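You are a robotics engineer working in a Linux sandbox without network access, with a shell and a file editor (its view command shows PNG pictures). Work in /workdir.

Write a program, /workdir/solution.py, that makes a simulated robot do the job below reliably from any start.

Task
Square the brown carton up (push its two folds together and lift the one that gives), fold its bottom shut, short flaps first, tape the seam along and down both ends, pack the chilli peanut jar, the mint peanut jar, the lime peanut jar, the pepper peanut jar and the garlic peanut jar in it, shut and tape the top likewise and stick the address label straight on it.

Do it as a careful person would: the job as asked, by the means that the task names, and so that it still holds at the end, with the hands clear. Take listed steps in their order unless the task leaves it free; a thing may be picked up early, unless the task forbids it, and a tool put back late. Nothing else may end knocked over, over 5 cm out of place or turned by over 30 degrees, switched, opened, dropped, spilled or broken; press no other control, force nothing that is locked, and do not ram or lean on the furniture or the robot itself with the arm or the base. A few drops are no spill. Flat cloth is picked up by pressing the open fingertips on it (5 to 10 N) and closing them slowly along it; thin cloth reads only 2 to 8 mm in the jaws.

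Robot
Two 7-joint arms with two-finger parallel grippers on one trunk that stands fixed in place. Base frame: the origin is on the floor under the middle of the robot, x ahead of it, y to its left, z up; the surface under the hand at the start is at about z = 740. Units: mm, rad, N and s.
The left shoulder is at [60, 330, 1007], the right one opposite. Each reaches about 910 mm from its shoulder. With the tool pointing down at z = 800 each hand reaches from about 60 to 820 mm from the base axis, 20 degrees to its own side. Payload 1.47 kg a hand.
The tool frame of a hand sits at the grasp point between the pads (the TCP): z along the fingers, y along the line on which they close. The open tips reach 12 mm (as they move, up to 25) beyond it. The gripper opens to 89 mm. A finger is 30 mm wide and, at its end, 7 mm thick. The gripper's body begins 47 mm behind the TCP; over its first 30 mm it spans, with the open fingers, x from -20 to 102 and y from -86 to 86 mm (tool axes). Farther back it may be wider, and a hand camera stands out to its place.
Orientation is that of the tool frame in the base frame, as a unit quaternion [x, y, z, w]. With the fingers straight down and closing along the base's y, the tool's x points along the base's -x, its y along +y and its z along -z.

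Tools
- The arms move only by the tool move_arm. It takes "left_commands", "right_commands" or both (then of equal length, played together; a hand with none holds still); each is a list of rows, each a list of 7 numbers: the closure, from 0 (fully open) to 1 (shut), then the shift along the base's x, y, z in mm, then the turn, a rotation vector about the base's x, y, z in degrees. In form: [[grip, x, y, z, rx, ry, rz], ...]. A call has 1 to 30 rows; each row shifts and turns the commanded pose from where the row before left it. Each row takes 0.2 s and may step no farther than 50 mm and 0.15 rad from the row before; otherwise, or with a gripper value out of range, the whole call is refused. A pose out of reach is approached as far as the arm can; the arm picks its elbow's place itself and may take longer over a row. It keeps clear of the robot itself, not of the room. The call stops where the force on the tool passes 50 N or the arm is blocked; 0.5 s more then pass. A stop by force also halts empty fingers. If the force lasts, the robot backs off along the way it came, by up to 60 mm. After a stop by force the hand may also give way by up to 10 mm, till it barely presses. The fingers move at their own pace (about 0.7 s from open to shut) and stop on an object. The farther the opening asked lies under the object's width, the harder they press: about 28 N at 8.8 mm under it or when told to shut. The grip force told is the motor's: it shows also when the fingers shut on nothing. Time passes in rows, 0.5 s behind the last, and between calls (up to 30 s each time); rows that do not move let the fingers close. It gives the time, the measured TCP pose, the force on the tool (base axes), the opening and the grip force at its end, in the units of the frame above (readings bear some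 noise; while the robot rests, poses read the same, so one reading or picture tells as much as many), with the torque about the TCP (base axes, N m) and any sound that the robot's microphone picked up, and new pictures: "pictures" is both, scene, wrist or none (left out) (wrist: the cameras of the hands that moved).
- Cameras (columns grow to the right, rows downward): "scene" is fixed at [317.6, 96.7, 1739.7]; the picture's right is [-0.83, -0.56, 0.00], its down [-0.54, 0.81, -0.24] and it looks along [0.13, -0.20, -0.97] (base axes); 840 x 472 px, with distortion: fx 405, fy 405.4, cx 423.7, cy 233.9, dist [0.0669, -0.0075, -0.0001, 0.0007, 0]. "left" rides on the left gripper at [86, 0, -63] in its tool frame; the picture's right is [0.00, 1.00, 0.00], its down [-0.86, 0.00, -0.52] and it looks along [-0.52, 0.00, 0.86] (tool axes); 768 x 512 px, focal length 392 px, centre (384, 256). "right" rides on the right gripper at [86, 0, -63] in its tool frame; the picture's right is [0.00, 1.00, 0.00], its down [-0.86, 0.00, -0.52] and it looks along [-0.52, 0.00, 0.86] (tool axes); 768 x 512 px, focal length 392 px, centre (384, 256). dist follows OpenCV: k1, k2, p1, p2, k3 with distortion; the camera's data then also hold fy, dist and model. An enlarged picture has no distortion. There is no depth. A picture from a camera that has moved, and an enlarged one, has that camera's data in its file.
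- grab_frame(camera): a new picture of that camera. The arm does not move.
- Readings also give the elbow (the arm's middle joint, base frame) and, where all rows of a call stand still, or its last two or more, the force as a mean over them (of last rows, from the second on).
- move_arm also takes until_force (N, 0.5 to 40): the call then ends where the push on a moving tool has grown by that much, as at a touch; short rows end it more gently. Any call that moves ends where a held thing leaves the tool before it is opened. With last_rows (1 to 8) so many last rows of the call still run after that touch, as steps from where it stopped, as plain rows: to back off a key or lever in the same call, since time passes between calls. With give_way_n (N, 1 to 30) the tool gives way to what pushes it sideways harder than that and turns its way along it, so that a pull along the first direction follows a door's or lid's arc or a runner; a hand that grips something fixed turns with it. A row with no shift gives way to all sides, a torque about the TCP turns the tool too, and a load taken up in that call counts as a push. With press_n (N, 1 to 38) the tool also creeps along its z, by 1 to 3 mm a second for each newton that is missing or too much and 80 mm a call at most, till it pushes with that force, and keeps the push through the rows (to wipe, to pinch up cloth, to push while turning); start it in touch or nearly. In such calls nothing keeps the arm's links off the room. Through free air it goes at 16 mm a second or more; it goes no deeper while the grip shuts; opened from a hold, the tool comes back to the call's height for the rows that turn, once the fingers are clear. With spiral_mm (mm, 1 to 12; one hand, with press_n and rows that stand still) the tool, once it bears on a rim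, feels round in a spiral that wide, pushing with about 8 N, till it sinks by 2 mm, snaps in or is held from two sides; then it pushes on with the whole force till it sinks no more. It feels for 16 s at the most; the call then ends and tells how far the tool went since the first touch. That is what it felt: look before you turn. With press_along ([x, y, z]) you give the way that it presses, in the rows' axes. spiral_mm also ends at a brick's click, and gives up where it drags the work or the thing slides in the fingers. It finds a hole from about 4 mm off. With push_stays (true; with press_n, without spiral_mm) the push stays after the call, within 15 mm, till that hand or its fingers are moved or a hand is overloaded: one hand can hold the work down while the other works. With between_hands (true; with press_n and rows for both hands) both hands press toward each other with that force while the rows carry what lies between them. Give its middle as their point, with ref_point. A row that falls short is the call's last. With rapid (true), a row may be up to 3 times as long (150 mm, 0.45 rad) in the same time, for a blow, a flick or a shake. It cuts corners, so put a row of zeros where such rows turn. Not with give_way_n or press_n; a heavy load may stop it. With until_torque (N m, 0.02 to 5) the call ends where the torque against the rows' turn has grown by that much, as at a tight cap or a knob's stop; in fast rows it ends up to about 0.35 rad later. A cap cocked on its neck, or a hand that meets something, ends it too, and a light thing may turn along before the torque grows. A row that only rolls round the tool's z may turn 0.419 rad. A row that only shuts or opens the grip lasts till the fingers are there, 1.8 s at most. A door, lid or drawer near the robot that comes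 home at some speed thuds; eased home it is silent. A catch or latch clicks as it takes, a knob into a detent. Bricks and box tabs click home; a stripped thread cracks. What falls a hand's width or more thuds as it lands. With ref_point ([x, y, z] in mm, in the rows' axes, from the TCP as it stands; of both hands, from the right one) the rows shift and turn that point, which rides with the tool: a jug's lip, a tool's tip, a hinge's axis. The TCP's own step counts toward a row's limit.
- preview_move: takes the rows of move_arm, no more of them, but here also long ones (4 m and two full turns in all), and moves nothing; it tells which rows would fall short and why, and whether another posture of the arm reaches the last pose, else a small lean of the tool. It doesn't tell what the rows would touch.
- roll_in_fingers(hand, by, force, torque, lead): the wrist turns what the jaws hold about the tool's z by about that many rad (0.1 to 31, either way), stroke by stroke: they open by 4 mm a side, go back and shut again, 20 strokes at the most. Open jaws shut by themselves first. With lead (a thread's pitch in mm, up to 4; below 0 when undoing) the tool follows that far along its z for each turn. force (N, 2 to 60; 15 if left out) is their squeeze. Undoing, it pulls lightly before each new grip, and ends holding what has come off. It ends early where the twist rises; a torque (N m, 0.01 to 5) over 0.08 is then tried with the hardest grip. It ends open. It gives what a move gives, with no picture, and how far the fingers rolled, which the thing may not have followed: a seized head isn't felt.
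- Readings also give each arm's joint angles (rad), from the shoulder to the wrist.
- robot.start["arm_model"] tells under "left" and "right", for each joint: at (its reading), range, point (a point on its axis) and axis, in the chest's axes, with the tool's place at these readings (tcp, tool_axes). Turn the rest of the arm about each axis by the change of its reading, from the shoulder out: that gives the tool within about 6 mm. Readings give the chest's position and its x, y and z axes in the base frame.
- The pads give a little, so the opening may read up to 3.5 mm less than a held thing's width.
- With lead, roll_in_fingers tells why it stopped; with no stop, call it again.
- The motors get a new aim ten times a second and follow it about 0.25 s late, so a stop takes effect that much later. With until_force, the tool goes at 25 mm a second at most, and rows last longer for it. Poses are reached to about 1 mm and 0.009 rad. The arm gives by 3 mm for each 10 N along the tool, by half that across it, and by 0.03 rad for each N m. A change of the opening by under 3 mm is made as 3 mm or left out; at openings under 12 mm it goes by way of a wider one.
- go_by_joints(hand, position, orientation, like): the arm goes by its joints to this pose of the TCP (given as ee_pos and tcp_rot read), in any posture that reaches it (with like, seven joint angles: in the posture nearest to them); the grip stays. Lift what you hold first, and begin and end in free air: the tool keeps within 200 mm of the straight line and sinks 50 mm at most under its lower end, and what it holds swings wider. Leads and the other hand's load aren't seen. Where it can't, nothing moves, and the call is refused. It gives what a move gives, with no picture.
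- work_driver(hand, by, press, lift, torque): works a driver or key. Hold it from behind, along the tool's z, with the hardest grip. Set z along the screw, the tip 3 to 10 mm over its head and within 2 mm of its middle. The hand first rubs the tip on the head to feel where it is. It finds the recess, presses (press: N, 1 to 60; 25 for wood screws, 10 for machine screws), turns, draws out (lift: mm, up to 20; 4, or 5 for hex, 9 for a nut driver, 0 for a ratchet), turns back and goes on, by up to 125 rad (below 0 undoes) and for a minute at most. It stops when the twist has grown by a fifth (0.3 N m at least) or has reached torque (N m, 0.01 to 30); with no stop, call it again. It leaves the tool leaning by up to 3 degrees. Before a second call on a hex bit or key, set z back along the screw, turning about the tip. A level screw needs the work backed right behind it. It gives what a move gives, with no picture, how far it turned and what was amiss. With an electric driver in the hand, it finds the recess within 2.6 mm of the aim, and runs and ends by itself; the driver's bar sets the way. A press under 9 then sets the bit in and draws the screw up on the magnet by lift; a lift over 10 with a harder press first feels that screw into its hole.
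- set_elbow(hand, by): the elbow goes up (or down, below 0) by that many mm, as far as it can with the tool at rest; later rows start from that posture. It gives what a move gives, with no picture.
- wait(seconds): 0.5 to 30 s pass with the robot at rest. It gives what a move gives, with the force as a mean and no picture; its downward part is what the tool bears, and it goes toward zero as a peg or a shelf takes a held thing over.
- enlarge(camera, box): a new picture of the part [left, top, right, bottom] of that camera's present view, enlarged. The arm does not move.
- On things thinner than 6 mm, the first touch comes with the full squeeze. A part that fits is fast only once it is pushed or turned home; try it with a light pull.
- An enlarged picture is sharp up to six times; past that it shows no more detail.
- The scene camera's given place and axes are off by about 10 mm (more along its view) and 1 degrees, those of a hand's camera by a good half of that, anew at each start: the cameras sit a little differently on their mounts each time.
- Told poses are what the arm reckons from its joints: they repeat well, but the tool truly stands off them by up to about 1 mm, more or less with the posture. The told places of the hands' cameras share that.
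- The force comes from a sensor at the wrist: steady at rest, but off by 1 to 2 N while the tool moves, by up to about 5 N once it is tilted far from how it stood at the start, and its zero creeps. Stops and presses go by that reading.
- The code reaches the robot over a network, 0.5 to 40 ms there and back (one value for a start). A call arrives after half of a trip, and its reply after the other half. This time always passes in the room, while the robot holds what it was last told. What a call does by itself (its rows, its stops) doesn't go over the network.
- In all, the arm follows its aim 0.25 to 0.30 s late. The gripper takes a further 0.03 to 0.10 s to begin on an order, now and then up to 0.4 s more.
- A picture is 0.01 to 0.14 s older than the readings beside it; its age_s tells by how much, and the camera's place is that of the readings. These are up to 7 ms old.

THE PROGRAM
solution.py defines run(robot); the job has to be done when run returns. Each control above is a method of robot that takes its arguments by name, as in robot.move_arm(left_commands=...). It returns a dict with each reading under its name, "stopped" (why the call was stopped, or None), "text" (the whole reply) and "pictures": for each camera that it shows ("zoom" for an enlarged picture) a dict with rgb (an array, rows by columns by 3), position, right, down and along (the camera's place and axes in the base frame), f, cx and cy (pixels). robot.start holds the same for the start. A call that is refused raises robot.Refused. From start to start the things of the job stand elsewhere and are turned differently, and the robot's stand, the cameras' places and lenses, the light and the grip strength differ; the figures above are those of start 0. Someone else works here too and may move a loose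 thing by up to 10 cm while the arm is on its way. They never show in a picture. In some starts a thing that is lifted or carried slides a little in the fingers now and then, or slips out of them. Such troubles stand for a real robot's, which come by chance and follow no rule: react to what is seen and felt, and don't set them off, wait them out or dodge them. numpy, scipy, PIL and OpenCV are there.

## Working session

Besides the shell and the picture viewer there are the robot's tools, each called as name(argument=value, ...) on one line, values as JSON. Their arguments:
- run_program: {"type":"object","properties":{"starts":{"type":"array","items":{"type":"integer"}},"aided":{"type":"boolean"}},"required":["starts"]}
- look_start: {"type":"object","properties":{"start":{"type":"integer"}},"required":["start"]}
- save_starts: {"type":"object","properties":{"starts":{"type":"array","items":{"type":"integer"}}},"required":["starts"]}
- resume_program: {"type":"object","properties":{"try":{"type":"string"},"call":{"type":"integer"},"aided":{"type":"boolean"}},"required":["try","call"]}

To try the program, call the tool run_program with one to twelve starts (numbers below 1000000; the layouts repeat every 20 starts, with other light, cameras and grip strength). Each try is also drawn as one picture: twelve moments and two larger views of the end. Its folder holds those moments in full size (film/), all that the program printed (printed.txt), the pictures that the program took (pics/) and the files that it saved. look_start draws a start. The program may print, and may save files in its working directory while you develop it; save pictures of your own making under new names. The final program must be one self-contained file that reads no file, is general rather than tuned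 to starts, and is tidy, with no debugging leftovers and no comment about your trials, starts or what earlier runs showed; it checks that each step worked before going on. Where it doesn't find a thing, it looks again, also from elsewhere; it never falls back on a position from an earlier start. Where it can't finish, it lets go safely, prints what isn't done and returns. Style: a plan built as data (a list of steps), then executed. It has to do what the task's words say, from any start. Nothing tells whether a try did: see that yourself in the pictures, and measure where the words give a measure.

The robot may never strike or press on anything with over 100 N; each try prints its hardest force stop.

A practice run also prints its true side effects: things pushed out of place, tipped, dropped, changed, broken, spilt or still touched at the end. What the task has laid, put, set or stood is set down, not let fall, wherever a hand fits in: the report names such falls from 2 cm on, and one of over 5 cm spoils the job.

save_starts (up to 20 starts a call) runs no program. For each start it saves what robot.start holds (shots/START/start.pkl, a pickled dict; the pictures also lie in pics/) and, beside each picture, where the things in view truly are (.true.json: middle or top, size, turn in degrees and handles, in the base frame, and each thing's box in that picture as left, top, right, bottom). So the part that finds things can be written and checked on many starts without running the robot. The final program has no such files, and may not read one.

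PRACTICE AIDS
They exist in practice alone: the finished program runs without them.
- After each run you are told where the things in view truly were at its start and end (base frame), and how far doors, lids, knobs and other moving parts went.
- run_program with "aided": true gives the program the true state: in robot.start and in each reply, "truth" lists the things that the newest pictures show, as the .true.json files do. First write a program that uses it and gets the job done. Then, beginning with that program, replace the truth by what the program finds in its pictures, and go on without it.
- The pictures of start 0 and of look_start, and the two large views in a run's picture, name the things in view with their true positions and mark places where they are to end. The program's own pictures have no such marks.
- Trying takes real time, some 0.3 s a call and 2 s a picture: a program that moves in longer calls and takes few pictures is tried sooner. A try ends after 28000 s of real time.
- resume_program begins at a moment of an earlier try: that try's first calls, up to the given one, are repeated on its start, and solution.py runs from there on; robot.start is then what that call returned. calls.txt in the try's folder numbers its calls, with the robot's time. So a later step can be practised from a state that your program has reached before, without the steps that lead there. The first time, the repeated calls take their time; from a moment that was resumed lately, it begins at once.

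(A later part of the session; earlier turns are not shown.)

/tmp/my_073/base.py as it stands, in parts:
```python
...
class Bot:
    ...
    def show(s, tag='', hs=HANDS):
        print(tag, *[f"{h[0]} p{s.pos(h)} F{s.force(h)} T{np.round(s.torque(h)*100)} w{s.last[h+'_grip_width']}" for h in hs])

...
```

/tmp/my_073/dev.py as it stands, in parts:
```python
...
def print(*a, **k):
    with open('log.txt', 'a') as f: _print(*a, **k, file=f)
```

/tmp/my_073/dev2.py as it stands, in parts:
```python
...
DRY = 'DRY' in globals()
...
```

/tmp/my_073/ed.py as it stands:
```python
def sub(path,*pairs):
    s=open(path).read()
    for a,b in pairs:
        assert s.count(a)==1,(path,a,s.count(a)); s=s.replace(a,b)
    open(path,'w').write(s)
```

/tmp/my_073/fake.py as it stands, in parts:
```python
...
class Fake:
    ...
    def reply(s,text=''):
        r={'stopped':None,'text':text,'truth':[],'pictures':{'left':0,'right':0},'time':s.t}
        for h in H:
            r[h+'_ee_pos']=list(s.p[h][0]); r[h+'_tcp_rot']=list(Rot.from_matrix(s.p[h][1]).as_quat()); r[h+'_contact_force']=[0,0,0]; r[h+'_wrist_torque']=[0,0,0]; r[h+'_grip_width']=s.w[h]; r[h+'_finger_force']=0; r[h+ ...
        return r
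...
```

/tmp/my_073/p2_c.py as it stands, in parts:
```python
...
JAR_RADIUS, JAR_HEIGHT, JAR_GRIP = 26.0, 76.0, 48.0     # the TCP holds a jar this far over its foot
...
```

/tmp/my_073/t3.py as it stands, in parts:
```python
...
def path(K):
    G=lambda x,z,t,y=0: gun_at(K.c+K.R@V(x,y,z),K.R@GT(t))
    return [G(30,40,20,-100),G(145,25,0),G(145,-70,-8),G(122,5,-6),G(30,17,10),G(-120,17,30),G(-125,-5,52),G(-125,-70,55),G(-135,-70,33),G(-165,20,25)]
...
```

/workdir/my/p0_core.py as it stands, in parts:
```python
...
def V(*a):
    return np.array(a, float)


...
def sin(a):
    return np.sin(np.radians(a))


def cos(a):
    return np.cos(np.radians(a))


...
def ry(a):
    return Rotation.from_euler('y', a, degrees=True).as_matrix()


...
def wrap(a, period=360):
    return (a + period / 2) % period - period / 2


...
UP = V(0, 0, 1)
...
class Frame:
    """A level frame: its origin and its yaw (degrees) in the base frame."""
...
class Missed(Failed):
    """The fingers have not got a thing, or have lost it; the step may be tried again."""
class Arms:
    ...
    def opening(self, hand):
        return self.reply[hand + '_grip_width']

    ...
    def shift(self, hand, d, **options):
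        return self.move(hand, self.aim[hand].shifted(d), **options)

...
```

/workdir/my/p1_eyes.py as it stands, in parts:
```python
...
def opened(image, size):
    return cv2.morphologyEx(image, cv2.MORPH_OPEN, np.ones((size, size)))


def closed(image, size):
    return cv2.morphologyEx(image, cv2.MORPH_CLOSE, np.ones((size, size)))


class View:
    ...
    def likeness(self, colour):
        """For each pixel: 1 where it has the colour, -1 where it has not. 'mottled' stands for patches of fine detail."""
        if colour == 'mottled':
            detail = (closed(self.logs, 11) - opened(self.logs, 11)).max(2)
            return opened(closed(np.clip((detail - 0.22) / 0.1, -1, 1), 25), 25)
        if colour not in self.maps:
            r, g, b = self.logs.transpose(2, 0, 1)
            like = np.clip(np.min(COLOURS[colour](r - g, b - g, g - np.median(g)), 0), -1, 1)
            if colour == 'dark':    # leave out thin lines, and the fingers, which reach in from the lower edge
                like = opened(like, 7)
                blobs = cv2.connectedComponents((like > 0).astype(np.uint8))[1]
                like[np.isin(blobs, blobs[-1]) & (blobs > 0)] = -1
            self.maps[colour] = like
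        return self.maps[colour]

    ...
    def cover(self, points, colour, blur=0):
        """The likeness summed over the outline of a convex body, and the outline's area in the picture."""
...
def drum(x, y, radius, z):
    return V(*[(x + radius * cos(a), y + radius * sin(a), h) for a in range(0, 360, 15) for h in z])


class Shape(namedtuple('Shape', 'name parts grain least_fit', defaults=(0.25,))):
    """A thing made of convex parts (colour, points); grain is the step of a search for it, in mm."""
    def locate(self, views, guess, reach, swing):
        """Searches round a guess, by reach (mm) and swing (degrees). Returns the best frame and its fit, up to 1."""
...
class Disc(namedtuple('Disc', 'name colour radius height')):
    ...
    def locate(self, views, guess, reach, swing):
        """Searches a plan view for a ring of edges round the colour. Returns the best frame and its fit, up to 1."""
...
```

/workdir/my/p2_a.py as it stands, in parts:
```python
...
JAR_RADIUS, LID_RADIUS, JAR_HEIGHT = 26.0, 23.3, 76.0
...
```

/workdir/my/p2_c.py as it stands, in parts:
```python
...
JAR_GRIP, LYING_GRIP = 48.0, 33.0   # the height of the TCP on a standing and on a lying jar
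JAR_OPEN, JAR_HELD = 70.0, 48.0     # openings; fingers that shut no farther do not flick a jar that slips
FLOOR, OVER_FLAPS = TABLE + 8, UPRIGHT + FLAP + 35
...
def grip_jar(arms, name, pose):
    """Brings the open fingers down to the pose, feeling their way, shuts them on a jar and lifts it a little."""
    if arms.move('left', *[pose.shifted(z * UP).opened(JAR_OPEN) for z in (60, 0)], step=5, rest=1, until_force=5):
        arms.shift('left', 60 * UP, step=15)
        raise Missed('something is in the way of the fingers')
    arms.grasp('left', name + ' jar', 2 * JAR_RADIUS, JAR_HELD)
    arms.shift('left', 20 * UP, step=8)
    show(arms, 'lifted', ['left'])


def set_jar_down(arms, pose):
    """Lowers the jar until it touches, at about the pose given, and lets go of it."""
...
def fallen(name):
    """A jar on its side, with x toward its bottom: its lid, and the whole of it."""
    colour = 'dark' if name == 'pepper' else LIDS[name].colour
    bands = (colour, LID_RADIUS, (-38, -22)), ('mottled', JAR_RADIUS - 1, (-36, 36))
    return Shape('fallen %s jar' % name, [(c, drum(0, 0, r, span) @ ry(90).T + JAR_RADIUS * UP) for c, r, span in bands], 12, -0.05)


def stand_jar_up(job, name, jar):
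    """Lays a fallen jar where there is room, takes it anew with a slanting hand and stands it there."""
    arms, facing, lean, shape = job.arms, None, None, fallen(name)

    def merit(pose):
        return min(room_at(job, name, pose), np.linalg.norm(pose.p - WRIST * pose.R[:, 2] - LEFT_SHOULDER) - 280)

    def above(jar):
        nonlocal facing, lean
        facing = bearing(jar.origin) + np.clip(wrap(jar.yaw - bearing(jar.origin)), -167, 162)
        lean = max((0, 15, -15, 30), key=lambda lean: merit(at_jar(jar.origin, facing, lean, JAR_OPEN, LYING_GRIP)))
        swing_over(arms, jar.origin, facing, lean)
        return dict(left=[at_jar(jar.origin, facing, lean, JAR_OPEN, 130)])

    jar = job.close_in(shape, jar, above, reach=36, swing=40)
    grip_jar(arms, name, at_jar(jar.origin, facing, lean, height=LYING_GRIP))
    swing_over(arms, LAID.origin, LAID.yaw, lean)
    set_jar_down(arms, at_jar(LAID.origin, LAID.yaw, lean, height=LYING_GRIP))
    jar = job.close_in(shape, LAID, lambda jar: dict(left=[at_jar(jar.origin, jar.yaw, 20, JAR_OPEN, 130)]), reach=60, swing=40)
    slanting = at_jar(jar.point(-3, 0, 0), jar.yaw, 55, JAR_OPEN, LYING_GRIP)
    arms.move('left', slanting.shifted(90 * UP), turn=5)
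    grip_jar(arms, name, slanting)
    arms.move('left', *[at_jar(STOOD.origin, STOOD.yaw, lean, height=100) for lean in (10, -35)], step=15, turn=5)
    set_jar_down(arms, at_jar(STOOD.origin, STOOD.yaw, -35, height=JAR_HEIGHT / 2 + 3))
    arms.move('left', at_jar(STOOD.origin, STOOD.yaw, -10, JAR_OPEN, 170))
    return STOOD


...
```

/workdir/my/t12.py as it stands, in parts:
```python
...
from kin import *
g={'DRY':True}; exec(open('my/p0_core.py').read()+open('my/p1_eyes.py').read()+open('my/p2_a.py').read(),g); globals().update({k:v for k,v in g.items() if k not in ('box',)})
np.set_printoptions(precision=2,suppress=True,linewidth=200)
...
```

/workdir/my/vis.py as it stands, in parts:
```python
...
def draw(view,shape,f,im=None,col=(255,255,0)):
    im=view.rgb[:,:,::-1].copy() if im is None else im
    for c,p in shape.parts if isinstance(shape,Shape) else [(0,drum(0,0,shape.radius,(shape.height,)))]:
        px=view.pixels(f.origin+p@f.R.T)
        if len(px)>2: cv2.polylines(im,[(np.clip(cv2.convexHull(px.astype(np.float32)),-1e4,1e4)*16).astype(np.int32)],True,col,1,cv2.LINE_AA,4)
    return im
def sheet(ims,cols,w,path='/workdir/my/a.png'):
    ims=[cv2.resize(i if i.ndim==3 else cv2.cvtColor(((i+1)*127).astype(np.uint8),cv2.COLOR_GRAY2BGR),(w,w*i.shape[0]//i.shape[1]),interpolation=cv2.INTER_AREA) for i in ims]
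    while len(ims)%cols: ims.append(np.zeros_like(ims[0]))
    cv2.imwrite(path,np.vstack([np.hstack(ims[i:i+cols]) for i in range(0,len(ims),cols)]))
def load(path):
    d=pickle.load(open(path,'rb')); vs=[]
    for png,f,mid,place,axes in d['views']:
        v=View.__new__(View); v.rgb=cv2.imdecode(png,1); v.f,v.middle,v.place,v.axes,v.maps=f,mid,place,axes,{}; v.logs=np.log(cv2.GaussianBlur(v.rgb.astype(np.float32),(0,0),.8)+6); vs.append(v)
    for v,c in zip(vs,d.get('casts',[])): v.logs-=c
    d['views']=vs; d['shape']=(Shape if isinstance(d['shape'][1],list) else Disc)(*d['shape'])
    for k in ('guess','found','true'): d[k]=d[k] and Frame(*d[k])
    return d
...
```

```bash
cd /workdir; grep -vE "see (chilli|mint|lime|pepper|garlic) jar.*moved [0-6] " runs/076_start45/log.txt | cut -c1-170 | grep -v "truly"
```

```text
   facing chilli -178 14
[6] see pepper jar [511.  14. 750.] 0.0 fit 0.30 moved 66 err [  8. -66.   0.] 0.0 0.0s
[9] lifted l p[361.4 168.4 817.8] F[ 0.1  0.3 -1.2] w51.3
   facing chilli -178 14
[20] see chilli jar [328. 170. 750.] 0.0 fit 0.24 moved 33 err [-48.  -6.  12.] 0.0 0.0s
[22] see chilli jar [347. 161. 750.] 0.0 fit 0.14 moved 16 err [-29. -15.  12.] 0.0 0.0s
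[24] see chilli jar [337. 164. 750.] 0.0 fit 0.26 moved 24 err [-39. -12.  12.] 0.0 0.0s
[26] see chilli jar [354. 161. 750.] 0.0 fit 0.11 moved 10 err [-22. -15.  12.] 0.0 0.0s
[29] see chilli jar [373. 156. 740.] 0.0 fit 0.14 moved 122 err [ -3. -20.   2.] 0.0 0.1s
[29] see chilli jar [376. 154. 750.] 0.0 fit 0.12 moved 119 err [  0. -22.  12.] 0.0 0.0s
[29] see fallen chilli jar [374.9 175.9 745. ] 35.7 fit 0.58 moved 128 err [-1.1 -0.1  0. ] 35.7 4.1s
[33] see fallen chilli jar [374.4 173.2 745. ] 36.8 fit 0.31 moved 3 err [-2.9 -1.4  0. ] 1.1 0.3s
[36] lifted l p[374.1 173.3 798.8] F[-0.1 -0.2 -0.9] w51.9
   [39 move_arm] heard: thud | stopped in row 13 (left hand): the held thing left the tool
Trying again: the chilli jar has slipped out of the fingers.
   facing chilli -178 14
[44] see chilli jar [251.  58. 750.] 0.0 fit 0.00 moved 156 err [-348. -271.   22.] 0.0 0.0s
[46] see chilli jar [251.  58. 750.] 0.0 fit 0.00 moved 156 err [-348. -271.   22.] 0.0 0.0s
[48] see chilli jar [251.  58. 750.] 0.0 fit 0.00 moved 156 err [-348. -271.   22.] 0.0 0.0s
[50] see chilli jar [251.  58. 750.] 0.0 fit 0.00 moved 156 err [-348. -271.   22.] 0.0 0.0s
[53] see chilli jar [300. -70. 740.] 0.0 fit 0.00 moved 269 err [-299. -399.   12.] 0.0 0.1s
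[53] see chilli jar [300. -70. 750.] 0.0 fit 0.00 moved 269 err [-299. -399.   22.] 0.0 0.0s
[53] see fallen chilli jar [681.9  73.4 745. ] -94.0 fit -0.96 moved 197 err [  82.9 -255.6    0. ] -94.0 4.5s
[56] see chilli jar [566. 318. 740.] 0.0 fit 0.14 moved 82 err [-33. -11.  12.] 0.0 0.0s
[56] see chilli jar [563. 319. 750.] 0.0 fit 0.12 moved 79 err [-36. -10.  22.] 0.0 0.0s
[56] see fallen chilli jar [598.6 331.5 745. ] 43.6 fit 0.65 moved 110 err [-0.4  2.5  0. ] 43.6 4.4s
[60] see fallen chilli jar [602.8 332.7 745. ] 44.1 fit 0.24 moved 4 err [5.3 0.1 0. ] 0.5 0.3s
[63] lifted l p[602.9 332.9 798.6] F[-0.2 -0.1 -1.4] w51.6
   [68 move_arm] stopped in row 11 (left hand): touch
[68] touch l p[620.5 355.2 777.6] F[-0.1 -0.1  0.9] w51.6
[73] see fallen chilli jar [618.6 351.7 740. ] 43.8 fit 0.41 moved 4 err [ 1.6 -0.6  0. ] -1.2 0.4s
[77] lifted l p[616.7 350.5 793. ] F[ 0.1 -0.3 -0.8] w51.3
   [81 move_arm] stopped in row 13 (left hand): touch
[81] touch l p[550.9 300.6 779.8] F[0.6 0.1 1. ] w51.3
   facing chilli 101 14
[90] see mint jar [424. 124. 750.] 0.0 fit 0.41 moved 48 err [13. 47.  0.] 0.0 0.0s
[90] see lime jar [468. 205. 750.] 0.0 fit 0.18 moved 38 err [13. 34.  0.] 0.0 0.0s
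   facing chilli 101 14
[96] see lime jar [463. 204. 750.] 0.0 fit 0.11 moved 35 err [ 8. 33.  0.] 0.0 0.0s
[99] lifted l p[543.  300.1 808.4] F[ 0.1 -0.  -1.1] w51.9
[102] see carton [ 430.8 -139.7  838. ] -70.0 fit 0.90 moved 2 err [-2.4 -3.2  0. ] 2.0 0.2s
   [106 move_arm] stopped in row 14 (left hand): touch
[106] touch l p[ 457.3 -207.6  795.5] F[ 0.3 -0.1  1.1] w51.9
== 11 pack the chilli peanut jar 110 t 572 [0.61, 0.49, 0.37, 1.36, 0.0, 1.05, 2.56] [-0.16, -0.31, 0.03, 2.18, 0.08, 1.15, -0.51]
   facing mint -105 6.7
[114] see mint jar [411.  76. 750.] 0.0 fit 0.82 moved 50 err [ 0. -1.  0.] 0.0 0.0s
   facing mint -126 11.4
[120] see pepper jar [577.  49. 750.] 0.0 fit 0.31 moved 79 err [ 74. -31.   0.] 0.0 0.0s
[120] see garlic jar [436.  65. 750.] 0.0 fit 0.00 moved 156 err [-111. -108.    0.] 0.0 0.0s
[123] lifted l p[409.3  76.5 818. ] F[-0.  -0.1 -0.6] w51.9
   facing mint -126 11.8
[134] see mint jar [391.  80. 750.] 0.0 fit 0.04 moved 19 err [-21. -15.  12.] 0.0 0.0s
[136] see mint jar [388.  88. 750.] 0.0 fit 0.06 moved 25 err [-24.  -7.  12.] 0.0 0.0s
[138] see mint jar [378.  91. 750.] 0.0 fit 0.13 moved 35 err [-34.  -4.  12.] 0.0 0.0s
[140] see mint jar [401.  93. 750.] 0.0 fit 0.07 moved 19 err [-11.  -2.  12.] 0.0 0.0s
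[143] see mint jar [433. 103. 740.] 0.0 fit 0.15 moved 59 err [21.  8.  2.] 0.0 0.0s
[143] see mint jar [434.  99. 750.] 0.0 fit 0.15 moved 60 err [22.  4. 12.] 0.0 0.0s
[143] see fallen mint jar [410.3  96.4 745. ] -19.2 fit 0.52 moved 83 err [-1.7  1.4  0. ] -19.2 4.4s
[148] see fallen mint jar [409.9  95.3 745. ] -24.3 fit 0.29 moved 1 err [-2.1 -0.4  0. ] -5.1 0.3s
[153] see fallen mint jar [410.   94.8 745. ] -26.0 fit 0.35 moved 1 err [-1.7 -1.   0. ] -1.7 0.3s
[156] lifted l p[410.   94.1 798.4] F[ 0.3 -0.  -0.9] w51.6
   [161 move_arm] stopped in row 14 (left hand): touch
[161] touch l p[621.7 355.  768.3] F[0.1 0.1 1. ] w51.6
[166] see fallen mint jar [622.4 355.8 740. ] 42.5 fit 0.37 moved 3 err [ 0.8 -1.2  0. ] -2.5 0.4s
[170] lifted l p[620.1 353.6 792.7] F[-0.2  0.1 -1.1] w51.6
   [174 move_arm] stopped in row 13 (left hand): touch
[174] touch l p[550.5 299.8 780. ] F[-0.2  0.1  0. ] w51.6
   facing mint -64 14
[183] see lime jar [467. 176. 750.] 0.0 fit 0.35 moved 14 err [12.  5.  0.] 0.0 0.0s
[183] see pepper jar [614. 190. 750.] 0.0 fit 0.14 moved 156 err [111. 110.   0.] 0.0 0.0s
[186] lifted l p[544.5 296.3 807.3] F[-0.2  0.1 -1. ] w51.9
[189] see carton [ 434.5 -142.4  838. ] -72.1 fit 0.50 moved 5 err [ 1.4 -0.4  0. ] -0.1 0.2s
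   [193 move_arm] stopped in row 13 (left hand): touch
[193] touch l p[ 434.4 -137.4  793.9] F[0.2 0.1 0.5] w51.9
== 12 pack the mint peanut jar 197 t 729 [0.49, 0.28, 0.46, 1.64, -0.12, 1.05, -0.04] [-0.16, -0.31, 0.03, 2.18, 0.08, 1.15, -0.51]
   facing lime -172 14
[205] lifted l p[452.5 170.5 817.7] F[-0.5  0.1 -0.9] w51.9
   facing lime -172 14
[216] see lime jar [418. 223. 750.] 0.0 fit 0.32 moved 63 err [-43. -51.  22.] 0.0 0.0s
[218] see lime jar [434. 236. 750.] 0.0 fit 0.41 moved 68 err [-27. -38.  22.] 0.0 0.0s
   facing lime -74 14
[223] see lime jar [458. 218. 750.] 0.0 fit 0.18 moved 30 err [ -3. -56.  22.] 0.0 0.0s
[225] see lime jar [454. 239. 750.] 0.0 fit 0.13 moved 20 err [ -7. -35.  22.] 0.0 0.0s
[227] see lime jar [440. 241. 750.] 0.0 fit 0.26 moved 8 err [-21. -33.  22.] 0.0 0.0s
[229] see lime jar [456. 231. 750.] 0.0 fit 0.05 moved 23 err [ -5. -43.  22.] 0.0 0.0s
[232] see lime jar [456. 240. 740.] 0.0 fit 0.20 moved 125 err [ -5. -34.  12.] 0.0 0.1s
[232] see lime jar [457. 236. 750.] 0.0 fit 0.22 moved 121 err [ -4. -38.  22.] 0.0 0.0s
[232] see fallen lime jar [462.7 272.4 745. ] 57.1 fit 0.32 moved 155 err [ 1.7 -1.6  0. ] 57.1 4.5s
[237] see fallen lime jar [464.8 278.  745. ] 59.8 fit -0.35 moved 6 err [ 5.5 -1.   0. ] 2.7 0.3s
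[239] see fallen lime jar [463.8 276.5 745. ] 58.6 fit -0.13 moved 4 err [ 3.6 -1.   0. ] 1.5 0.5s
[241] see fallen lime jar [462.7 275.2 745. ] 58.1 fit 0.20 moved 3 err [ 2.  -0.8  0. ] 1.0 0.4s
[245] lifted l p[464.2 274.8 798.5] F[ 0.3  0.4 -1.1] w51.6
   [250 move_arm] stopped in row 11 (left hand): touch
[250] touch l p[621.2 355.  779.1] F[-0.1  0.1  1.2] w51.6
[255] see fallen lime jar [619.5 354.9 740. ] 47.6 fit -0.15 moved 0 err [2.4 1.7 0. ] 2.6 0.5s
[257] see fallen lime jar [619.4 355.4 740. ] 48.4 fit -0.10 moved 1 err [2.7 2.2 0. ] 3.4 0.5s
[259] see fallen lime jar [619.1 354.9 740. ] 47.1 fit 0.29 moved 1 err [2.1 2.  0. ] 2.1 0.4s
[263] lifted l p[617.5 352.7 793.9] F[-0.   0.1 -1. ] w51.6
   [267 move_arm] stopped in row 13 (left hand): touch
[267] touch l p[550.2 299.9 780. ] F[-0.2 -0.   1.1] w51.6
   facing lime -64 14
[275] see lime jar [544. 296. 740.] 20.0 fit 0.86 moved 7 err [ 0.6 -1.3  0. ] 0.0 0.0s
   facing lime -49 14
[281] see pepper jar [562.   4. 750.] 0.0 fit 0.07 moved 97 err [ 59. -76.   0.] 0.0 0.0s
[284] lifted l p[545.  296.7 808.3] F[-0.   0.1 -1.2] w51.9
[287] see carton [ 434.6 -141.7  838. ] -70.3 fit 0.91 moved 4 err [ 0.7 -0.1  0. ] 1.7 0.4s
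   [291 move_arm] stopped in row 13 (left hand): touch
[291] touch l p[417.8 -77.3 796.1] F[ 0.1 -0.1  1. ] w51.6
== 13 pack the lime peanut jar 295 t 895 [0.55, 0.4, 0.44, 1.38, -0.22, 1.57, -0.28] [-0.16, -0.31, 0.03, 2.18, 0.08, 1.15, -0.51]
   facing pepper 106 14
[303] lifted l p[503.3  81.5 818. ] F[ 0.1  0.1 -1.1] w51.6
   facing pepper 106 14
[314] see pepper jar [599. 114. 750.] 0.0 fit 0.39 moved 102 err [127.  12.  12.] 0.0 0.0s
[316] see pepper jar [580. 143. 750.] 0.0 fit 0.27 moved 99 err [108.  41.  12.] 0.0 0.1s
[318] see pepper jar [397.  38. 750.] 0.0 fit 0.27 moved 114 err [-75. -64.  12.] 0.0 0.1s
[320] see pepper jar [417.  35. 750.] 0.0 fit 0.23 moved 98 err [-55. -67.  12.] 0.0 0.1s
[323] see pepper jar [373. -53. 740.] 0.0 fit 0.31 moved 209 err [ -99. -155.    2.] 0.0 0.0s
[323] see pepper jar [377. -48. 750.] 0.0 fit 0.29 moved 202 err [ -95. -150.   12.] 0.0 0.0s
[323] see fallen pepper jar [470.8 100.6 745. ] 9.7 fit 0.12 moved 27 err [-1.2 -1.4  0. ] 9.7 4.6s
[328] see fallen pepper jar [469.5 104.  745. ] 15.7 fit 0.30 moved 4 err [-2.1  2.4  0. ] 6.0 0.3s
[333] see fallen pepper jar [468.8 104.  745. ] 15.9 fit 0.03 moved 1 err [-2.6  2.8  0. ] 0.2 0.4s
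[336] lifted l p[468.7 104.2 797.7] F[-0.1 -0.  -1.3] w51.9
   [341 move_arm] stopped in row 14 (left hand): touch
[341] touch l p[619.5 355.4 769. ] F[0.1 0.3 0.8] w51.6
[346] see fallen pepper jar [618.  359.2 740. ] 48.0 fit 0.29 moved 5 err [1.6 1.5 0. ] 3.0 0.5s
[350] lifted l p[616.1 356.8 793.3] F[ 0.  -0.1 -0.9] w51.6
   [354 move_arm] stopped in row 13 (left hand): touch
[354] touch l p[549.5 299.4 780.7] F[-0.   0.2  1.5] w51.3
   facing pepper -169 14
[362] see pepper jar [542. 296. 740.] 20.0 fit 0.75 moved 9 err [-0.9  0.3  0. ] 0.0 0.0s
   facing pepper -169 14
[371] lifted l p[540.9 296.5 807.7] F[ 0.4 -0.  -0.9] w51.9
[374] see carton [ 435.5 -138.8  838. ] -71.9 fit 0.93 moved 3 err [-1.8  1.6  0. ] 0.1 0.2s
   [378 move_arm] stopped in row 13 (left hand): touch
[378] touch l p[ 499.6 -149.7  795.2] F[ 0.5 -0.5  1. ] w51.9
== 14 pack the pepper peanut jar 382 t 1041 [0.64, 0.58, 0.44, 1.2, -0.56, 1.36, -1.72] [-0.16, -0.31, 0.03, 2.18, 0.08, 1.15, -0.51]
   facing garlic 27 14
[390] lifted l p[547.  174.5 817.2] F[ 0.3  0.1 -1.1] w51.6
   [391 move_arm] stopped in row 4 (left hand): the held thing left the tool
   facing garlic 27 14
[396] see garlic jar [606. 275. 750.] 0.0 fit 0.02 moved 116 err [57. 15. 22.] 0.0 0.0s
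[398] see garlic jar [556. 239. 750.] 0.0 fit 0.12 moved 65 err [  7. -21.  22.] 0.0 0.0s
[400] see garlic jar [544. 240. 750.] 0.0 fit 0.20 moved 66 err [ -5. -20.  22.] 0.0 0.0s
[402] see garlic jar [559. 240. 750.] 0.0 fit 0.09 moved 67 err [ 10. -20.  22.] 0.0 0.0s
[405] see garlic jar [538. 247. 740.] 0.0 fit 0.22 moved 136 err [-11. -13.  12.] 0.0 0.1s
[405] see garlic jar [536. 244. 750.] 0.0 fit 0.19 moved 132 err [-13. -16.  22.] 0.0 0.0s
[405] see fallen garlic jar [540.4 226.5 745. ] -90.1 fit -0.13 moved 118 err [ -8.6 -33.5   0. ] -90.1 4.3s
[408] see garlic jar [538. 265. 740.] 0.0 fit 0.28 moved 98 err [-11.   5.  12.] 0.0 0.1s
[408] see garlic jar [535. 268. 750.] 0.0 fit 0.26 moved 94 err [-14.   8.  22.] 0.0 0.0s
[408] see fallen garlic jar [550.5 270.7 745. ] 85.1 fit -0.26 moved 100 err [ 1.5 10.7  0. ] 85.1 4.5s
FAILED pack the garlic peanut jar | the garlic jar is not to be found
[408]  l p[ 490.2  289.3 1017.9] F[ 0.   0.1 -0.4] w69.6 r p[ 474.4 -370.3 1037.8] F[ 0.1  0.6 -0. ] w56.1
   q [0.19, -0.09, 0.08, 2.02, -0.34, 1.33, 1.94] [-0.16, -0.31, 0.02, 2.18, 0.08, 1.15, -0.51]
   [411] carton [343, -174, 792] yaw 108 tilt 90  Lb=90 Bt=1 Ft=0 Lt=0 Rt=-0 Bw=92 Lw=88
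```

```bash
cd /workdir; python3 - <<'E'
import json
for run,ns in (('076_start45',(36,37,38,39,40,389,390,391,392)),('075_start45',(31,32,33))):
  for l in open(f'/workdir/runs/{run}/states.jsonl'):
    d=json.loads(l)
    if d['n'] in ns: print(d['n'],d['call'],d['time'],d['left_ee_pos'],d['left_contact_force'],d['left_grip_width'],d['left_finger_force'],d.get('heard'),d['stopped'])
E
cat runs/076_start45/printed.txt | tail -5 | cut -c1-300
grep -h "touch l" runs/07[0-3]*/log.txt | sed 's/.*p\[//; s/\].*//' | awk '{printf "%s ", $3}' | tr ' ' '\n' | sort -n | tr '\n' ' '; echo; grep -H -B1 -E "held thing left" runs/0[67]*/log.txt | cut -c1-200
```

```text
36 move_arm 441.8 [374.1, 173.3, 798.8] [0.3, 0.1, -0.9] 51.9 18.8 None None
37 move_arm 444.0 [373.9, 173.4, 1019.1] [0.5, 0.3, -1.3] 51.9 18.5 None None
38 go_by_joints 445.8 [620.1, 355.5, 1017.5] [0.4, 0.3, -1.4] 51.3 17.2 None None
39 move_arm 448.7 [619.9, 354.2, 845.4] [0.4, 0.0, -0.2] 47.1 0.0 thud stopped in row 13 (left hand): the held thing left the tool; the commanded pose is now the measured one
40 move_arm 450.5 [619.6, 353.9, 1016.9] [0.4, 0.2, -0.3] 47.1 0.2 None None
389 move_arm 1053.1 [547.2, 174.1, 797.4] [0.5, 0.6, -0.2] 51.6 18.6 None None
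390 move_arm 1054.3 [547.0, 174.5, 817.2] [0.8, 0.4, -1.7] 51.6 18.6 None None
391 move_arm 1055.8 [547.4, 174.2, 926.3] [0.5, 0.3, -0.6] 46.8 0.0 None stopped in row 4 (left hand): the held thing left the tool; the commanded pose is now the measured one
392 move_arm 1057.2 [547.0, 174.4, 1017.5] [0.8, 0.1, -0.7] 46.8 0.0 None None
31 move_arm 430.7 [361.4, 168.4, 818.2] [0.6, 0.1, -1.1] 51.3 16.2 None None
32 move_arm 432.7 [360.8, 169.1, 1018.2] [0.5, 0.4, -1.0] 51.3 17.0 None None
33 go_by_joints 436.6 [553.7, 334.5, 1027.5] [0.0, 2.2, -0.4] 48.0 0.0 thud stopped (left hand): the held thing left the tool; the commanded pose is now the measured one
794.1 794.2 794.3 794.3 794.3 794.4 794.5 794.6 794.6 794.6 794.6 794.6 794.6 794.6 794.7 794.7 794.7 794.7 794.7 794.7 794.8 794.8 794.8 794.9 794.9 794.9 794.9 794.9 795. 795. 795. 795. 795.1 795.1 795.1 795.1 795.1 795.1 795.1 795.1 795.1 795.1 795.1 795.1 795.2 795.2 795.2 795.2 795.2 795.2 795.2 795.2 795.3 795.3 795.3 795.3 795.3 795.3 795.3 795.3 795.3 795.3 795.3 795.4 795.4 795.4 795.4 795.4 795.4 795.5 795.5 795.5 795.5 795.5 795.5 795.5 795.5 795.6 795.6 795.6 795.6 795.6 795.6 795.7 795.7 795.7 795.7 795.8 795.8 795.8 795.8 795.9 795.9 796. 796. 796. 796.1 798.7 799.2 799.3 799.6 800.1 800.2 800.3 801.9 813.8 
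runs/061_start16/log.txt-[36] lifted l p[465.6 163.3 833.9] F[ 0.3  0.  -1.3] w51.4
runs/061_start16/log.txt:   [37 move_arm] heard: thud | stopped in row 9 (left hand): the held thing left the tool
--
runs/071_start33/log.txt-[219] lifted l p[428.5  69.3 818.2] F[-0.1  0.  -0.9] w52.1
runs/071_start33/log.txt:   [221 go_by_joints] heard: thud | stopped (left hand): the held thing left the tool
--
runs/071_start33/log.txt-[259] lifted l p[397.3 148.8 818.3] F[-0.3 -0.1 -1. ] w52.1
runs/071_start33/log.txt:   [260 move_arm] heard: thud | stopped in row 7 (left hand): the held thing left the tool
--
runs/072_start41/log.txt-   facing lime -72.3502738276264 -180 11.8
runs/072_start41/log.txt:   [243 move_arm] heard: thud | stopped in row 4 (left hand): the held thing left the tool
--
runs/072_start46/log.txt-[246] lifted l p[396.7  78.  818. ] F[ 0.  -0.  -1.1] w52.1
runs/072_start46/log.txt:   [247 move_arm] heard: thud | stopped in row 6 (left hand): the held thing left the tool
--
runs/073_start16/log.txt-[262] lifted l p[509.9  75.4 817.6] F[ 0.   0.2 -0.8] w51.4
runs/073_start16/log.txt:   [263 move_arm] heard: thud | stopped in row 7 (left hand): the held thing left the tool
--
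runs/073_start42/log.txt-[254] lifted l p[508.5  66.4 817.6] F[-0.5 -0.2 -0.7] w51.6
runs/073_start42/log.txt:   [255 move_arm] heard: thud | stopped in row 7 (left hand): the held thing left the tool
--
runs/074_start45/log.txt-[28] lifted l p[360.9 167.7 817.9] F[-0.  -0.1 -0.5] w51.3
runs/074_start45/log.txt:   [31 move_arm] heard: thud | stopped in row 11 (left hand): the held thing left the tool
--
runs/075_start45/log.txt-[31] lifted l p[361.4 168.4 818.2] F[ 0.6  0.  -1.2] w51.3
runs/075_start45/log.txt:   [33 go_by_joints] heard: thud | stopped (left hand): the held thing left the tool
--
runs/076_start45/log.txt-[36] lifted l p[374.1 173.3 798.8] F[-0.1 -0.2 -0.9] w51.9
runs/076_start45/log.txt:   [39 move_arm] heard: thud | stopped in row 13 (left hand): the held thing left the tool
--
runs/076_start45/log.txt-[390] lifted l p[547.  174.5 817.2] F[ 0.3  0.1 -1.1] w51.6
runs/076_start45/log.txt:   [391 move_arm] stopped in row 4 (left hand): the held thing left the tool
```

```bash
cd /workdir; cat > my/t19.py <<'E'
exec(open('/workdir/my/vis.py').read())
ims=[]
for n in (405,408,237,333):
    d=load('/workdir/runs/076_start45/see_%03d_fallen.pkl'%n); v=d['views'][0]
    ims+= [draw(v,d['shape'],d['found']), v.likeness('mottled'), v.likeness(d['shape'].parts[0][0])]
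sheet(ims,3,600)
E
python3 my/t19.py
```

```text
(no output)
```

View /workdir/my/a.png

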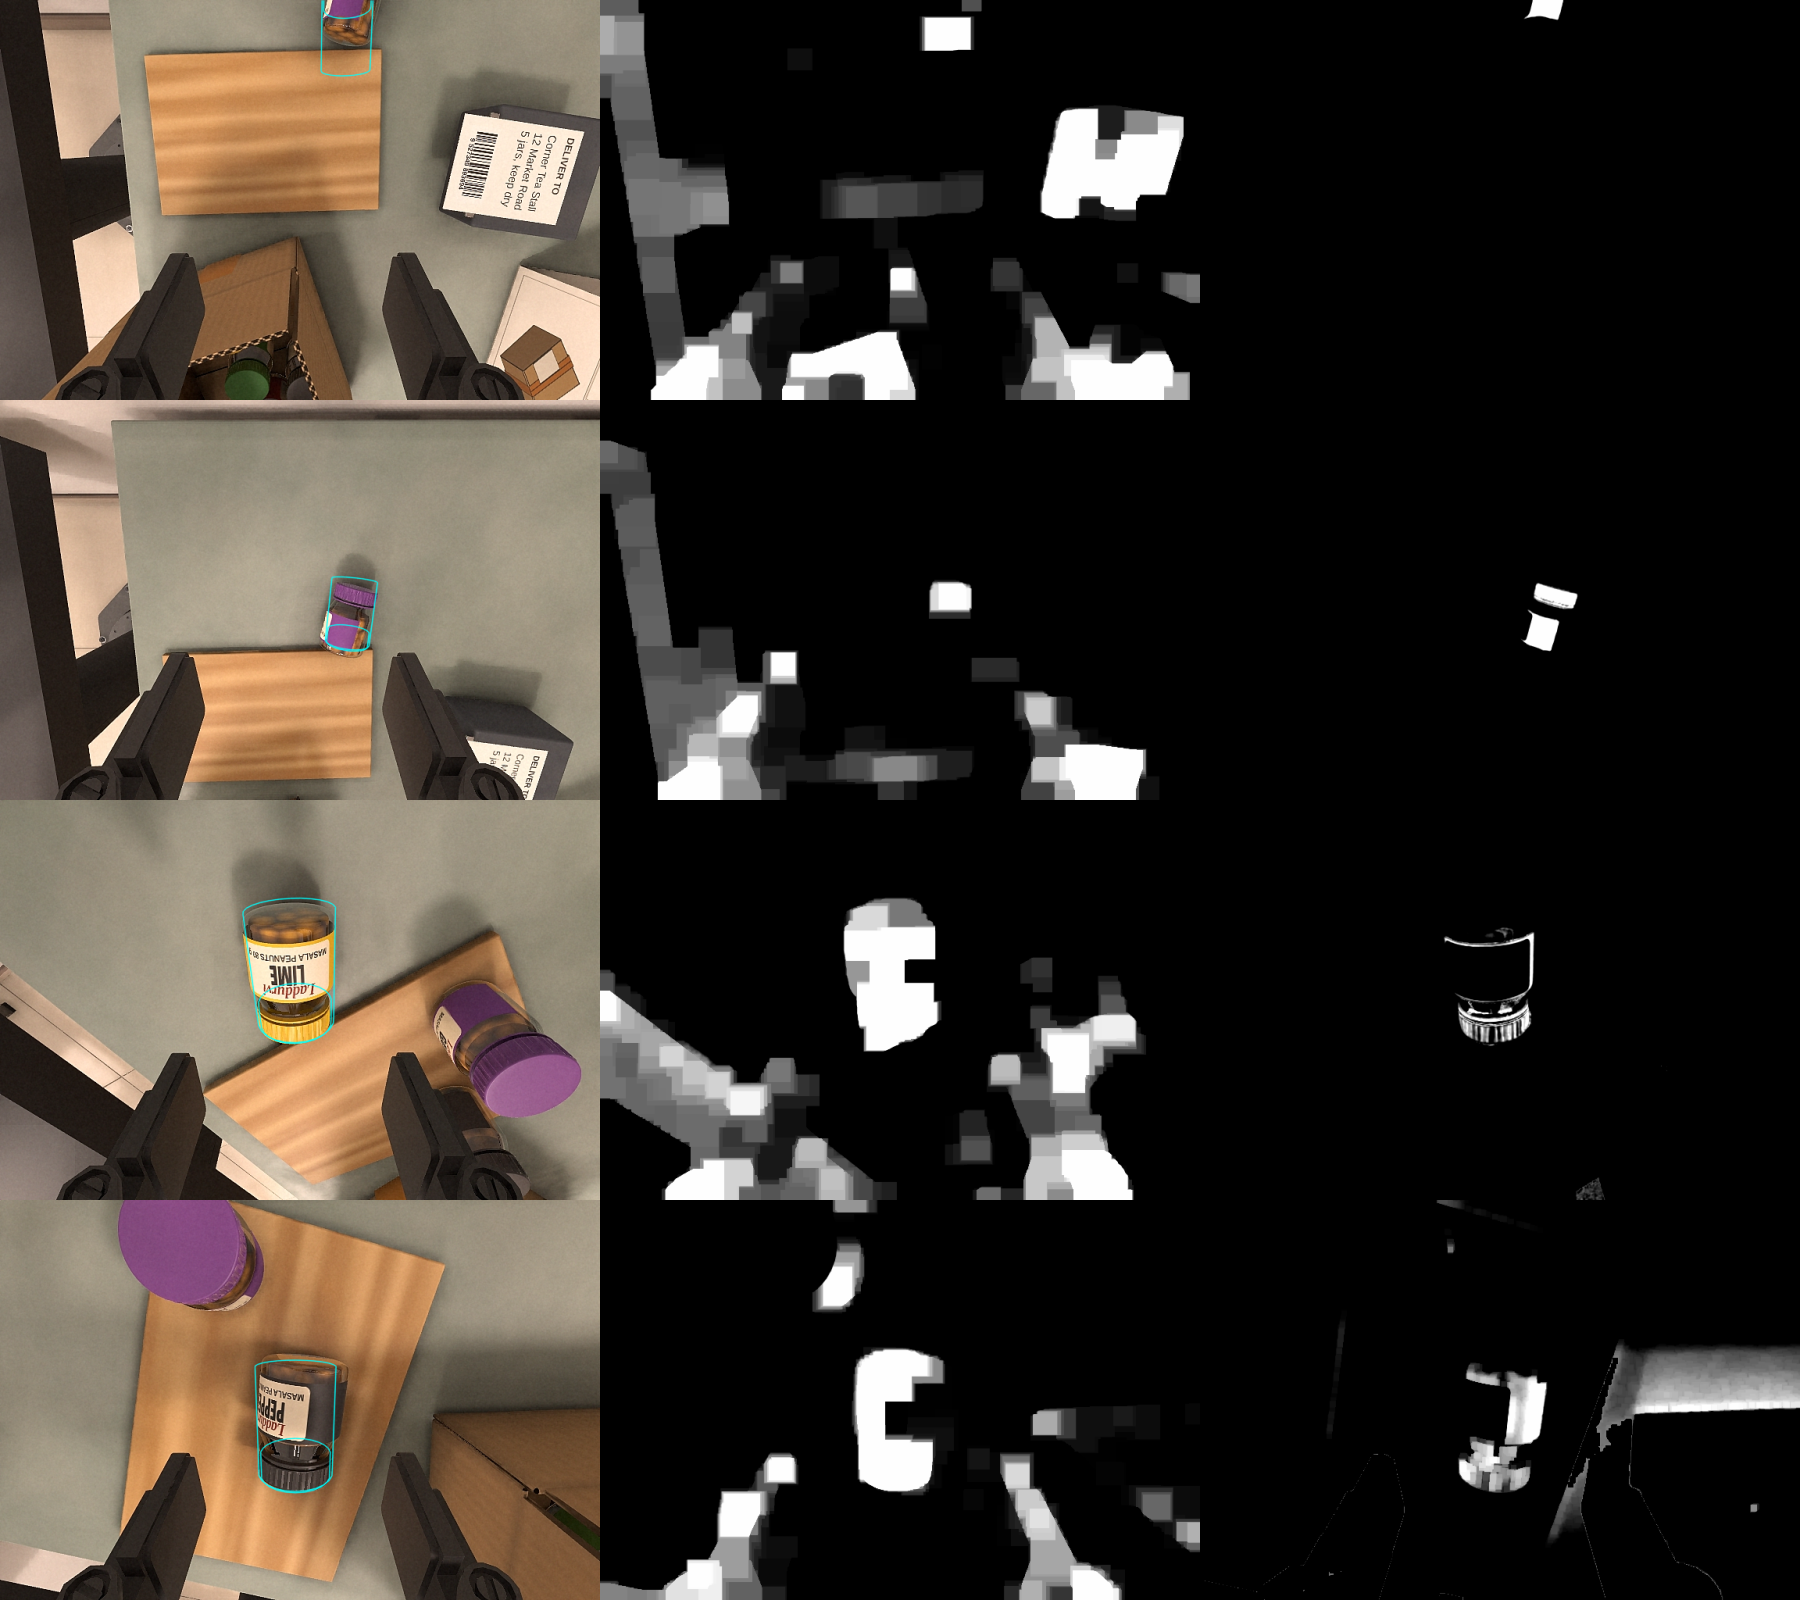

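```bash
cd /workdir; grep -H -B4 -A3 -E "touch l.* 813.8" runs/07[0-3]*/log.txt | cut -c1-220; grep -H -E "touch l.* (79[89]|80.)\.[0-9]\]" runs/07[0-3]*/log.txt | cut -c1-220; ls runs/076_start45 | grep -v see_; cat runs/076_start45/printed.txt | wc; grep -n "garlic" runs/076_start45/calls.txt | head
```

```text
runs/073_start43/log.txt-[216] see garlic jar [556. 165. 750.] 0.0 fit 0.25 moved 2 err [-1. -1.  0.] 0.0 0.0s
runs/073_start43/log.txt-[219] lifted l p[419.6  74.4 818. ] F[ 0.2  0.3 -1. ] w49.6
runs/073_start43/log.txt-[222] see carton [ 433.3 -141.6  838. ] -71.4 fit 0.47 moved 3 err [0.1 0.2 0. ] 0.6 0.2s
runs/073_start43/log.txt-   [225 move_arm] stopped in row 7 (left hand): touch
runs/073_start43/log.txt:[225] touch l p[ 435.6 -138.7  813.8] F[0.  0.1 1.3] w49.6
runs/073_start43/log.txt-[229] see mint jar [ 438.2 -142.9  748. ] -72.8 fit 0.77 moved 6 err [5.  2.9 3. ] 0.0 0.0s
runs/073_start43/log.txt-== 12 pack the mint peanut jar 229 t 430 [0.49, 0.27, 0.46, 1.65, -0.11, 1.04, -0.04] [-0.13, -0.32, -0.0, 2.19, 0.07, 1.13, -0.51]
runs/073_start43/log.txt-   facing lime -72.75413029711615 -120 12.2
runs/071_start38/log.txt:[206] touch l p[ 464.  -210.7  798.7] F[ 0.1 -0.3  1.1] w51.3
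runs/071_start38/log.txt:[258] touch l p[ 506.3 -153.   800.2] F[ 0.3 -0.4  1.2] w51.3
runs/072_start46/log.txt:[312] touch l p[ 400.2 -180.4  799.3] F[0.4 0.1 0.9] w51.1
runs/072_start47/log.txt:[264] touch l p[ 503.4 -154.2  800.3] F[ 0.1 -0.   1.1] w51.3
runs/073_start14/log.txt:[258] touch l p[ 502.6 -148.4  799.6] F[ 0.2 -0.4  1.4] w51.2
runs/073_start43/log.txt:[207] touch l p[ 457.8 -207.6  801.9] F[ 0.1 -0.   1.2] w51.2
runs/073_start45/log.txt:[230] touch l p[ 435.4 -136.7  800.1] F[ 0.3 -0.5  0.9] w51.3
runs/073_start46/log.txt:[263] touch l p[ 503.1 -146.4  799.2] F[-0.1 -0.4  1.1] w51.1
calls.txt
film
film.png
job_110.txt
job_197.txt
job_295.txt
job_382.txt
log.txt
pics
printed.txt
solution.py
states.jsonl
      0       0       0
```

```bash
cd /workdir; python3 - <<'E'
import sys; sys.path.insert(0,'my')
from ed import sub
sub('my/p1_eyes.py',
("""'mottled' stands for patches of fine detail.\"\"\"
        if colour == 'mottled':
            detail = (closed(self.logs, 11) - opened(self.logs, 11)).max(2)
            return opened(closed(np.clip((detail - 0.22) / 0.1, -1, 1), 25), 25)
""","""A 'mottled' colour takes in fine detail too.\"\"\"
        if colour.startswith('mottled'):
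            detail = np.clip(((closed(self.logs, 11) - opened(self.logs, 11)).max(2) - 0.22) / 0.1, -1, 1)
            return opened(closed(np.maximum(detail, self.likeness(colour.split()[1])), 25), 25)
"""))
s=open('my/p2_c.py').read()
a=s.index("    bands = (colour"); b=s.index("def stand_jar_up")
s=s[:a]+"""    lid = V(*[(x, LID_RADIUS * sin(a), JAR_RADIUS + LID_RADIUS * cos(a)) for x in (-38, -23) for a in range(-60, 61, 15)])
    body = drum(0, 0, JAR_RADIUS - 1, (-36, 36)) @ ry(90).T + JAR_RADIUS * UP
    return Shape('fallen %s jar' % name, [(colour, lid), ('mottled ' + colour, body)], 12, -0.05)


"""+s[b:]
open('my/p2_c.py','w').write(s)
sub('my/p2_c.py',("JAR_OPEN, JAR_HELD = 70.0, 48.0 ","JAR_OPEN, JAR_HELD = 70.0, 49.3 "),
("""    arms.shift('left', 20 * UP, step=8)
    show(arms, 'lifted', ['left'])
""","""    width = arms.opening('left')
    arms.shift('left', 20 * UP, step=8)
    show(arms, 'lifted %.1f' % arms.reply['left_finger_force'] if not DRY else '', ['left'])
    if arms.opening('left') < width - 1.2:
        set_jar_down(arms, pose)
        raise Missed('the %s jar has slid to the fingertips' % name)
"""))
E
cat > my/t18.py <<'E'
exec(open('/workdir/my/vis.py').read())
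R='/workdir/runs/'
cases=[(R+'075_start45/lying_92.pkl',(490,350),['chilli','lime','pepper','garlic']),(R+'075_start45/lying_89.pkl',(490,120),['mint','pepper']),
 (R+'075_start45/lying_22.pkl',(490,350),['pepper']),(R+'075_start45/lying_19.pkl',(490,120),['pepper']),(R+'075_start45/lying_55.pkl',(490,350),['pepper','chilli']),
 (R+'072_start41/see_250_lime.pkl',(490,200),['lime']),(R+'073_start42/see_260_pepper.pkl',(490,120),['pepper']),(R+'073_start42/see_266_pepper.pkl',(490,120),['pepper'])]
ims=[]
for f,(x,y),names in cases:
    d=load(f); v=d['views'][0]; im=v.rgb[:,:,::-1].copy()
    for n in names:
        s=fallen(n); t=time.time(); fr,fit=s.locate([v],Frame((x,y,745),0),160,180)
        tr=d.get('truth',{}).get(n+' peanut jar',{})
        print(f[-22:],n,fr.origin,round(wrap(fr.yaw)),round(fit,2),[round(float(a/b),2) for a,b in [v.cover(fr.origin+p@fr.R.T,c) for c,p in s.parts]],tr.get('centre'),tr.get('yaw'),d['true'] and d['true'].origin)
for f in sorted(glob.glob(R+'076_start45/see_*_fallen.pkl')):
    d=load(f); v=d['views'][0]; s=fallen(d['shape'].name.split()[1]); fr,fit=s.locate([v],d['guess'],d['reach'],d['swing'])
    print(f[-18:-11],s.name,fr.origin-d['true'].origin,round(wrap(fr.yaw)),round(fit,2),[round(float(a/b),2) for a,b in [v.cover(fr.origin+p@fr.R.T,c) for c,p in s.parts]])
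E
python3 my/t18.py
python3 - <<'E'
import re,glob,numpy as np
T=[];F=[]
for f in glob.glob('/workdir/runs/07[0-6]*/log.txt'):
    for l in open(f):
        m=re.match(r'\[(\d+)\] see (\w+) jar .*fit ([\d.]+) moved (\d+) err \[(.*?)\]',l)
        if m:
            e=np.array(m.group(5).split(),float); (T if np.hypot(*e[:2])<9 else F).append((float(m.group(3)),m.group(2),f[14:26],m.group(1)))
print(len(T),[t for t in sorted(T) if 0.38<t[0]<0.52]); print(sorted(F)[-12:])
E
```

```text
5_start45/lying_92.pkl chilli [469.4 420.7 745. ] 11 0.91 [0.95, 0.92] [468.0, 422.0, 766.0] -77.0 None
5_start45/lying_92.pkl lime [615.6 270.4 745. ] 18 0.59 [0.62, 0.85] [616.0, 269.0, 766.0] 110.0 None
5_start45/lying_92.pkl pepper [419.1 285.5 745. ] 13 0.43 [0.45, 0.93] [416.0, 283.0, 766.0] -74.0 None
5_start45/lying_92.pkl garlic [508.1 265.7 745. ] 15 0.77 [0.81, 0.96] [508.0, 260.0, 766.0] 109.0 None
5_start45/lying_89.pkl mint [482.6 118.9 745. ] 11 0.93 [0.97, 0.97] [483.0, 119.0, 776.0] 100.0 None
5_start45/lying_89.pkl pepper [481.7 112.3 745. ] -4 -0.95 [-1.0, 0.85] [416.0, 283.0, 766.0] -74.0 None
5_start45/lying_22.pkl pepper [423.1 292.2 745. ] 27 0.42 [0.44, 0.86] [421.0, 290.0, 766.0] -59.0 None
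5_start45/lying_19.pkl pepper [509.9 -20.1 745. ] -97 -0.15 [-0.16, 0.11] [421.0, 290.0, 766.0] -59.0 None
5_start45/lying_55.pkl pepper [418.6 285.5 745. ] 13 0.4 [0.42, 0.93] [416.0, 283.0, 766.0] -74.0 None
5_start45/lying_55.pkl chilli [496.9 305.1 745. ] 18 0.91 [0.98, 0.92] [496.0, 303.0, 766.0] 112.0 None
art41/see_250_lime.pkl lime [489.1 274.  745. ] -70 0.84 [0.88, 0.84] None None [492. 278. 728.]
t42/see_260_pepper.pkl pepper [571.  71. 745.] -173 0.6 [0.61, 0.8] None None [568.  73. 738.]
t42/see_266_pepper.pkl pepper [569.1  72.8 745. ] -174 0.61 [0.64, 0.97] None None [568.  73. 738.]
see_029 fallen chilli jar [-0.4 -0.5  0. ] 33 0.91 [0.96, 0.92]
see_033 fallen chilli jar [-1.6 -3.   0. ] 37 0.82 [0.85, 0.82]
see_053 fallen chilli jar [  82.8 -255.6    0. ] -94 -0.95 [-1.0, 0.81]
see_056 fallen chilli jar [-1.5  1.1  0. ] 44 0.74 [0.97, 0.75]
see_060 fallen chilli jar [3.8 3.8 0. ] 44 0.65 [0.86, 0.65]
see_073 fallen chilli jar [1.6 0.6 0. ] 44 0.83 [0.92, 0.84]
see_143 fallen mint jar [-1.1  1.4  0. ] -17 0.94 [0.98, 0.97]
see_148 fallen mint jar [-1.1  2.2  0. ] -19 0.74 [0.94, 0.75]
see_153 fallen mint jar [-1.3  1.1  0. ] -22 0.75 [0.94, 0.76]
see_166 fallen mint jar [-0.6  1.1  0. ] 47 0.75 [0.94, 0.75]
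see_232 fallen lime jar [ 1.6 -6.8  0. ] 65 0.5 [0.84, 0.5]
see_237 fallen lime jar [4.1 4.3 0. ] 60 0.0 [0.0, 0.63]
see_239 fallen lime jar [2.7 2.2 0. ] 60 0.3 [0.31, 0.95]
see_241 fallen lime jar [ 1.1 -0.2  0. ] 59 0.44 [0.46, 0.95]
see_255 fallen lime jar [0.4 3.  0. ] 47 0.2 [0.21, 0.74]
see_257 fallen lime jar [0.4 2.7 0. ] 49 0.34 [0.36, 0.96]
see_259 fallen lime jar [-0.6  2.9  0. ] 47 0.52 [0.55, 0.95]
see_323 fallen pepper jar [-1.3 -1.2  0. ] 6 0.16 [0.17, 0.96]
see_328 fallen pepper jar [-1.9 -1.1  0. ] 9 0.34 [0.34, 0.8]
see_333 fallen pepper jar [-3.2  1.9  0. ] 16 0.14 [0.14, 0.82]
see_346 fallen pepper jar [1.4 0.7 0. ] 44 0.55 [0.56, 0.77]
see_405 fallen garlic jar [ -8.5 -46.3   0. ] -94 0.13 [0.41, 0.13]
see_408 fallen garlic jar [-3.3  1.9  0. ] -100 0.84 [0.89, 0.92]
594 [(0.39, 'garlic', '073_start14/', '231'), (0.4, 'pepper', '073_start9/l', '253'), (0.43, 'pepper', '076_start45/', '90'), (0.44, 'pepper', '073_start16/', '223'), (0.46, 'garlic', '073_start16/', '241'), (0.46, 'garlic', '073_start43/', '234'), (0.46, 'lime', '075_start45/', '28'), (0.46, 'pepper', '073_start45/', '221'), (0.47, 'pepper', '073_start14/', '213'), (0.47, 'pepper', '073_start46/', '218'), (0.48, 'garlic', '076_start45/', '368'), (0.5, 'garlic', '076_start45/', '183'), (0.5, 'lime', '074_start45/', '25'), (0.5, 'lime', '076_start45/', '120'), (0.5, 'pepper', '072_start42/', '280'), (0.5, 'pepper', '073_start42/', '215'), (0.5, 'pepper', '076_start45/', '96'), (0.51, 'pepper', '073_start45/', '239'), (0.51, 'pepper', '073_start50/', '232')]
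[(0.3, 'pepper', '073_start46/', '200'), (0.3, 'pepper', '076_start45/', '6'), (0.31, 'pepper', '073_start43/', '198'), (0.31, 'pepper', '076_start45/', '120'), (0.31, 'pepper', '076_start45/', '323'), (0.32, 'garlic', '073_start11/', '221'), (0.32, 'lime', '076_start45/', '216'), (0.35, 'garlic', '073_start45/', '239'), (0.35, 'lime', '076_start45/', '183'), (0.39, 'pepper', '076_start45/', '314'), (0.41, 'lime', '076_start45/', '218'), (0.41, 'mint', '076_start45/', '90')]
```

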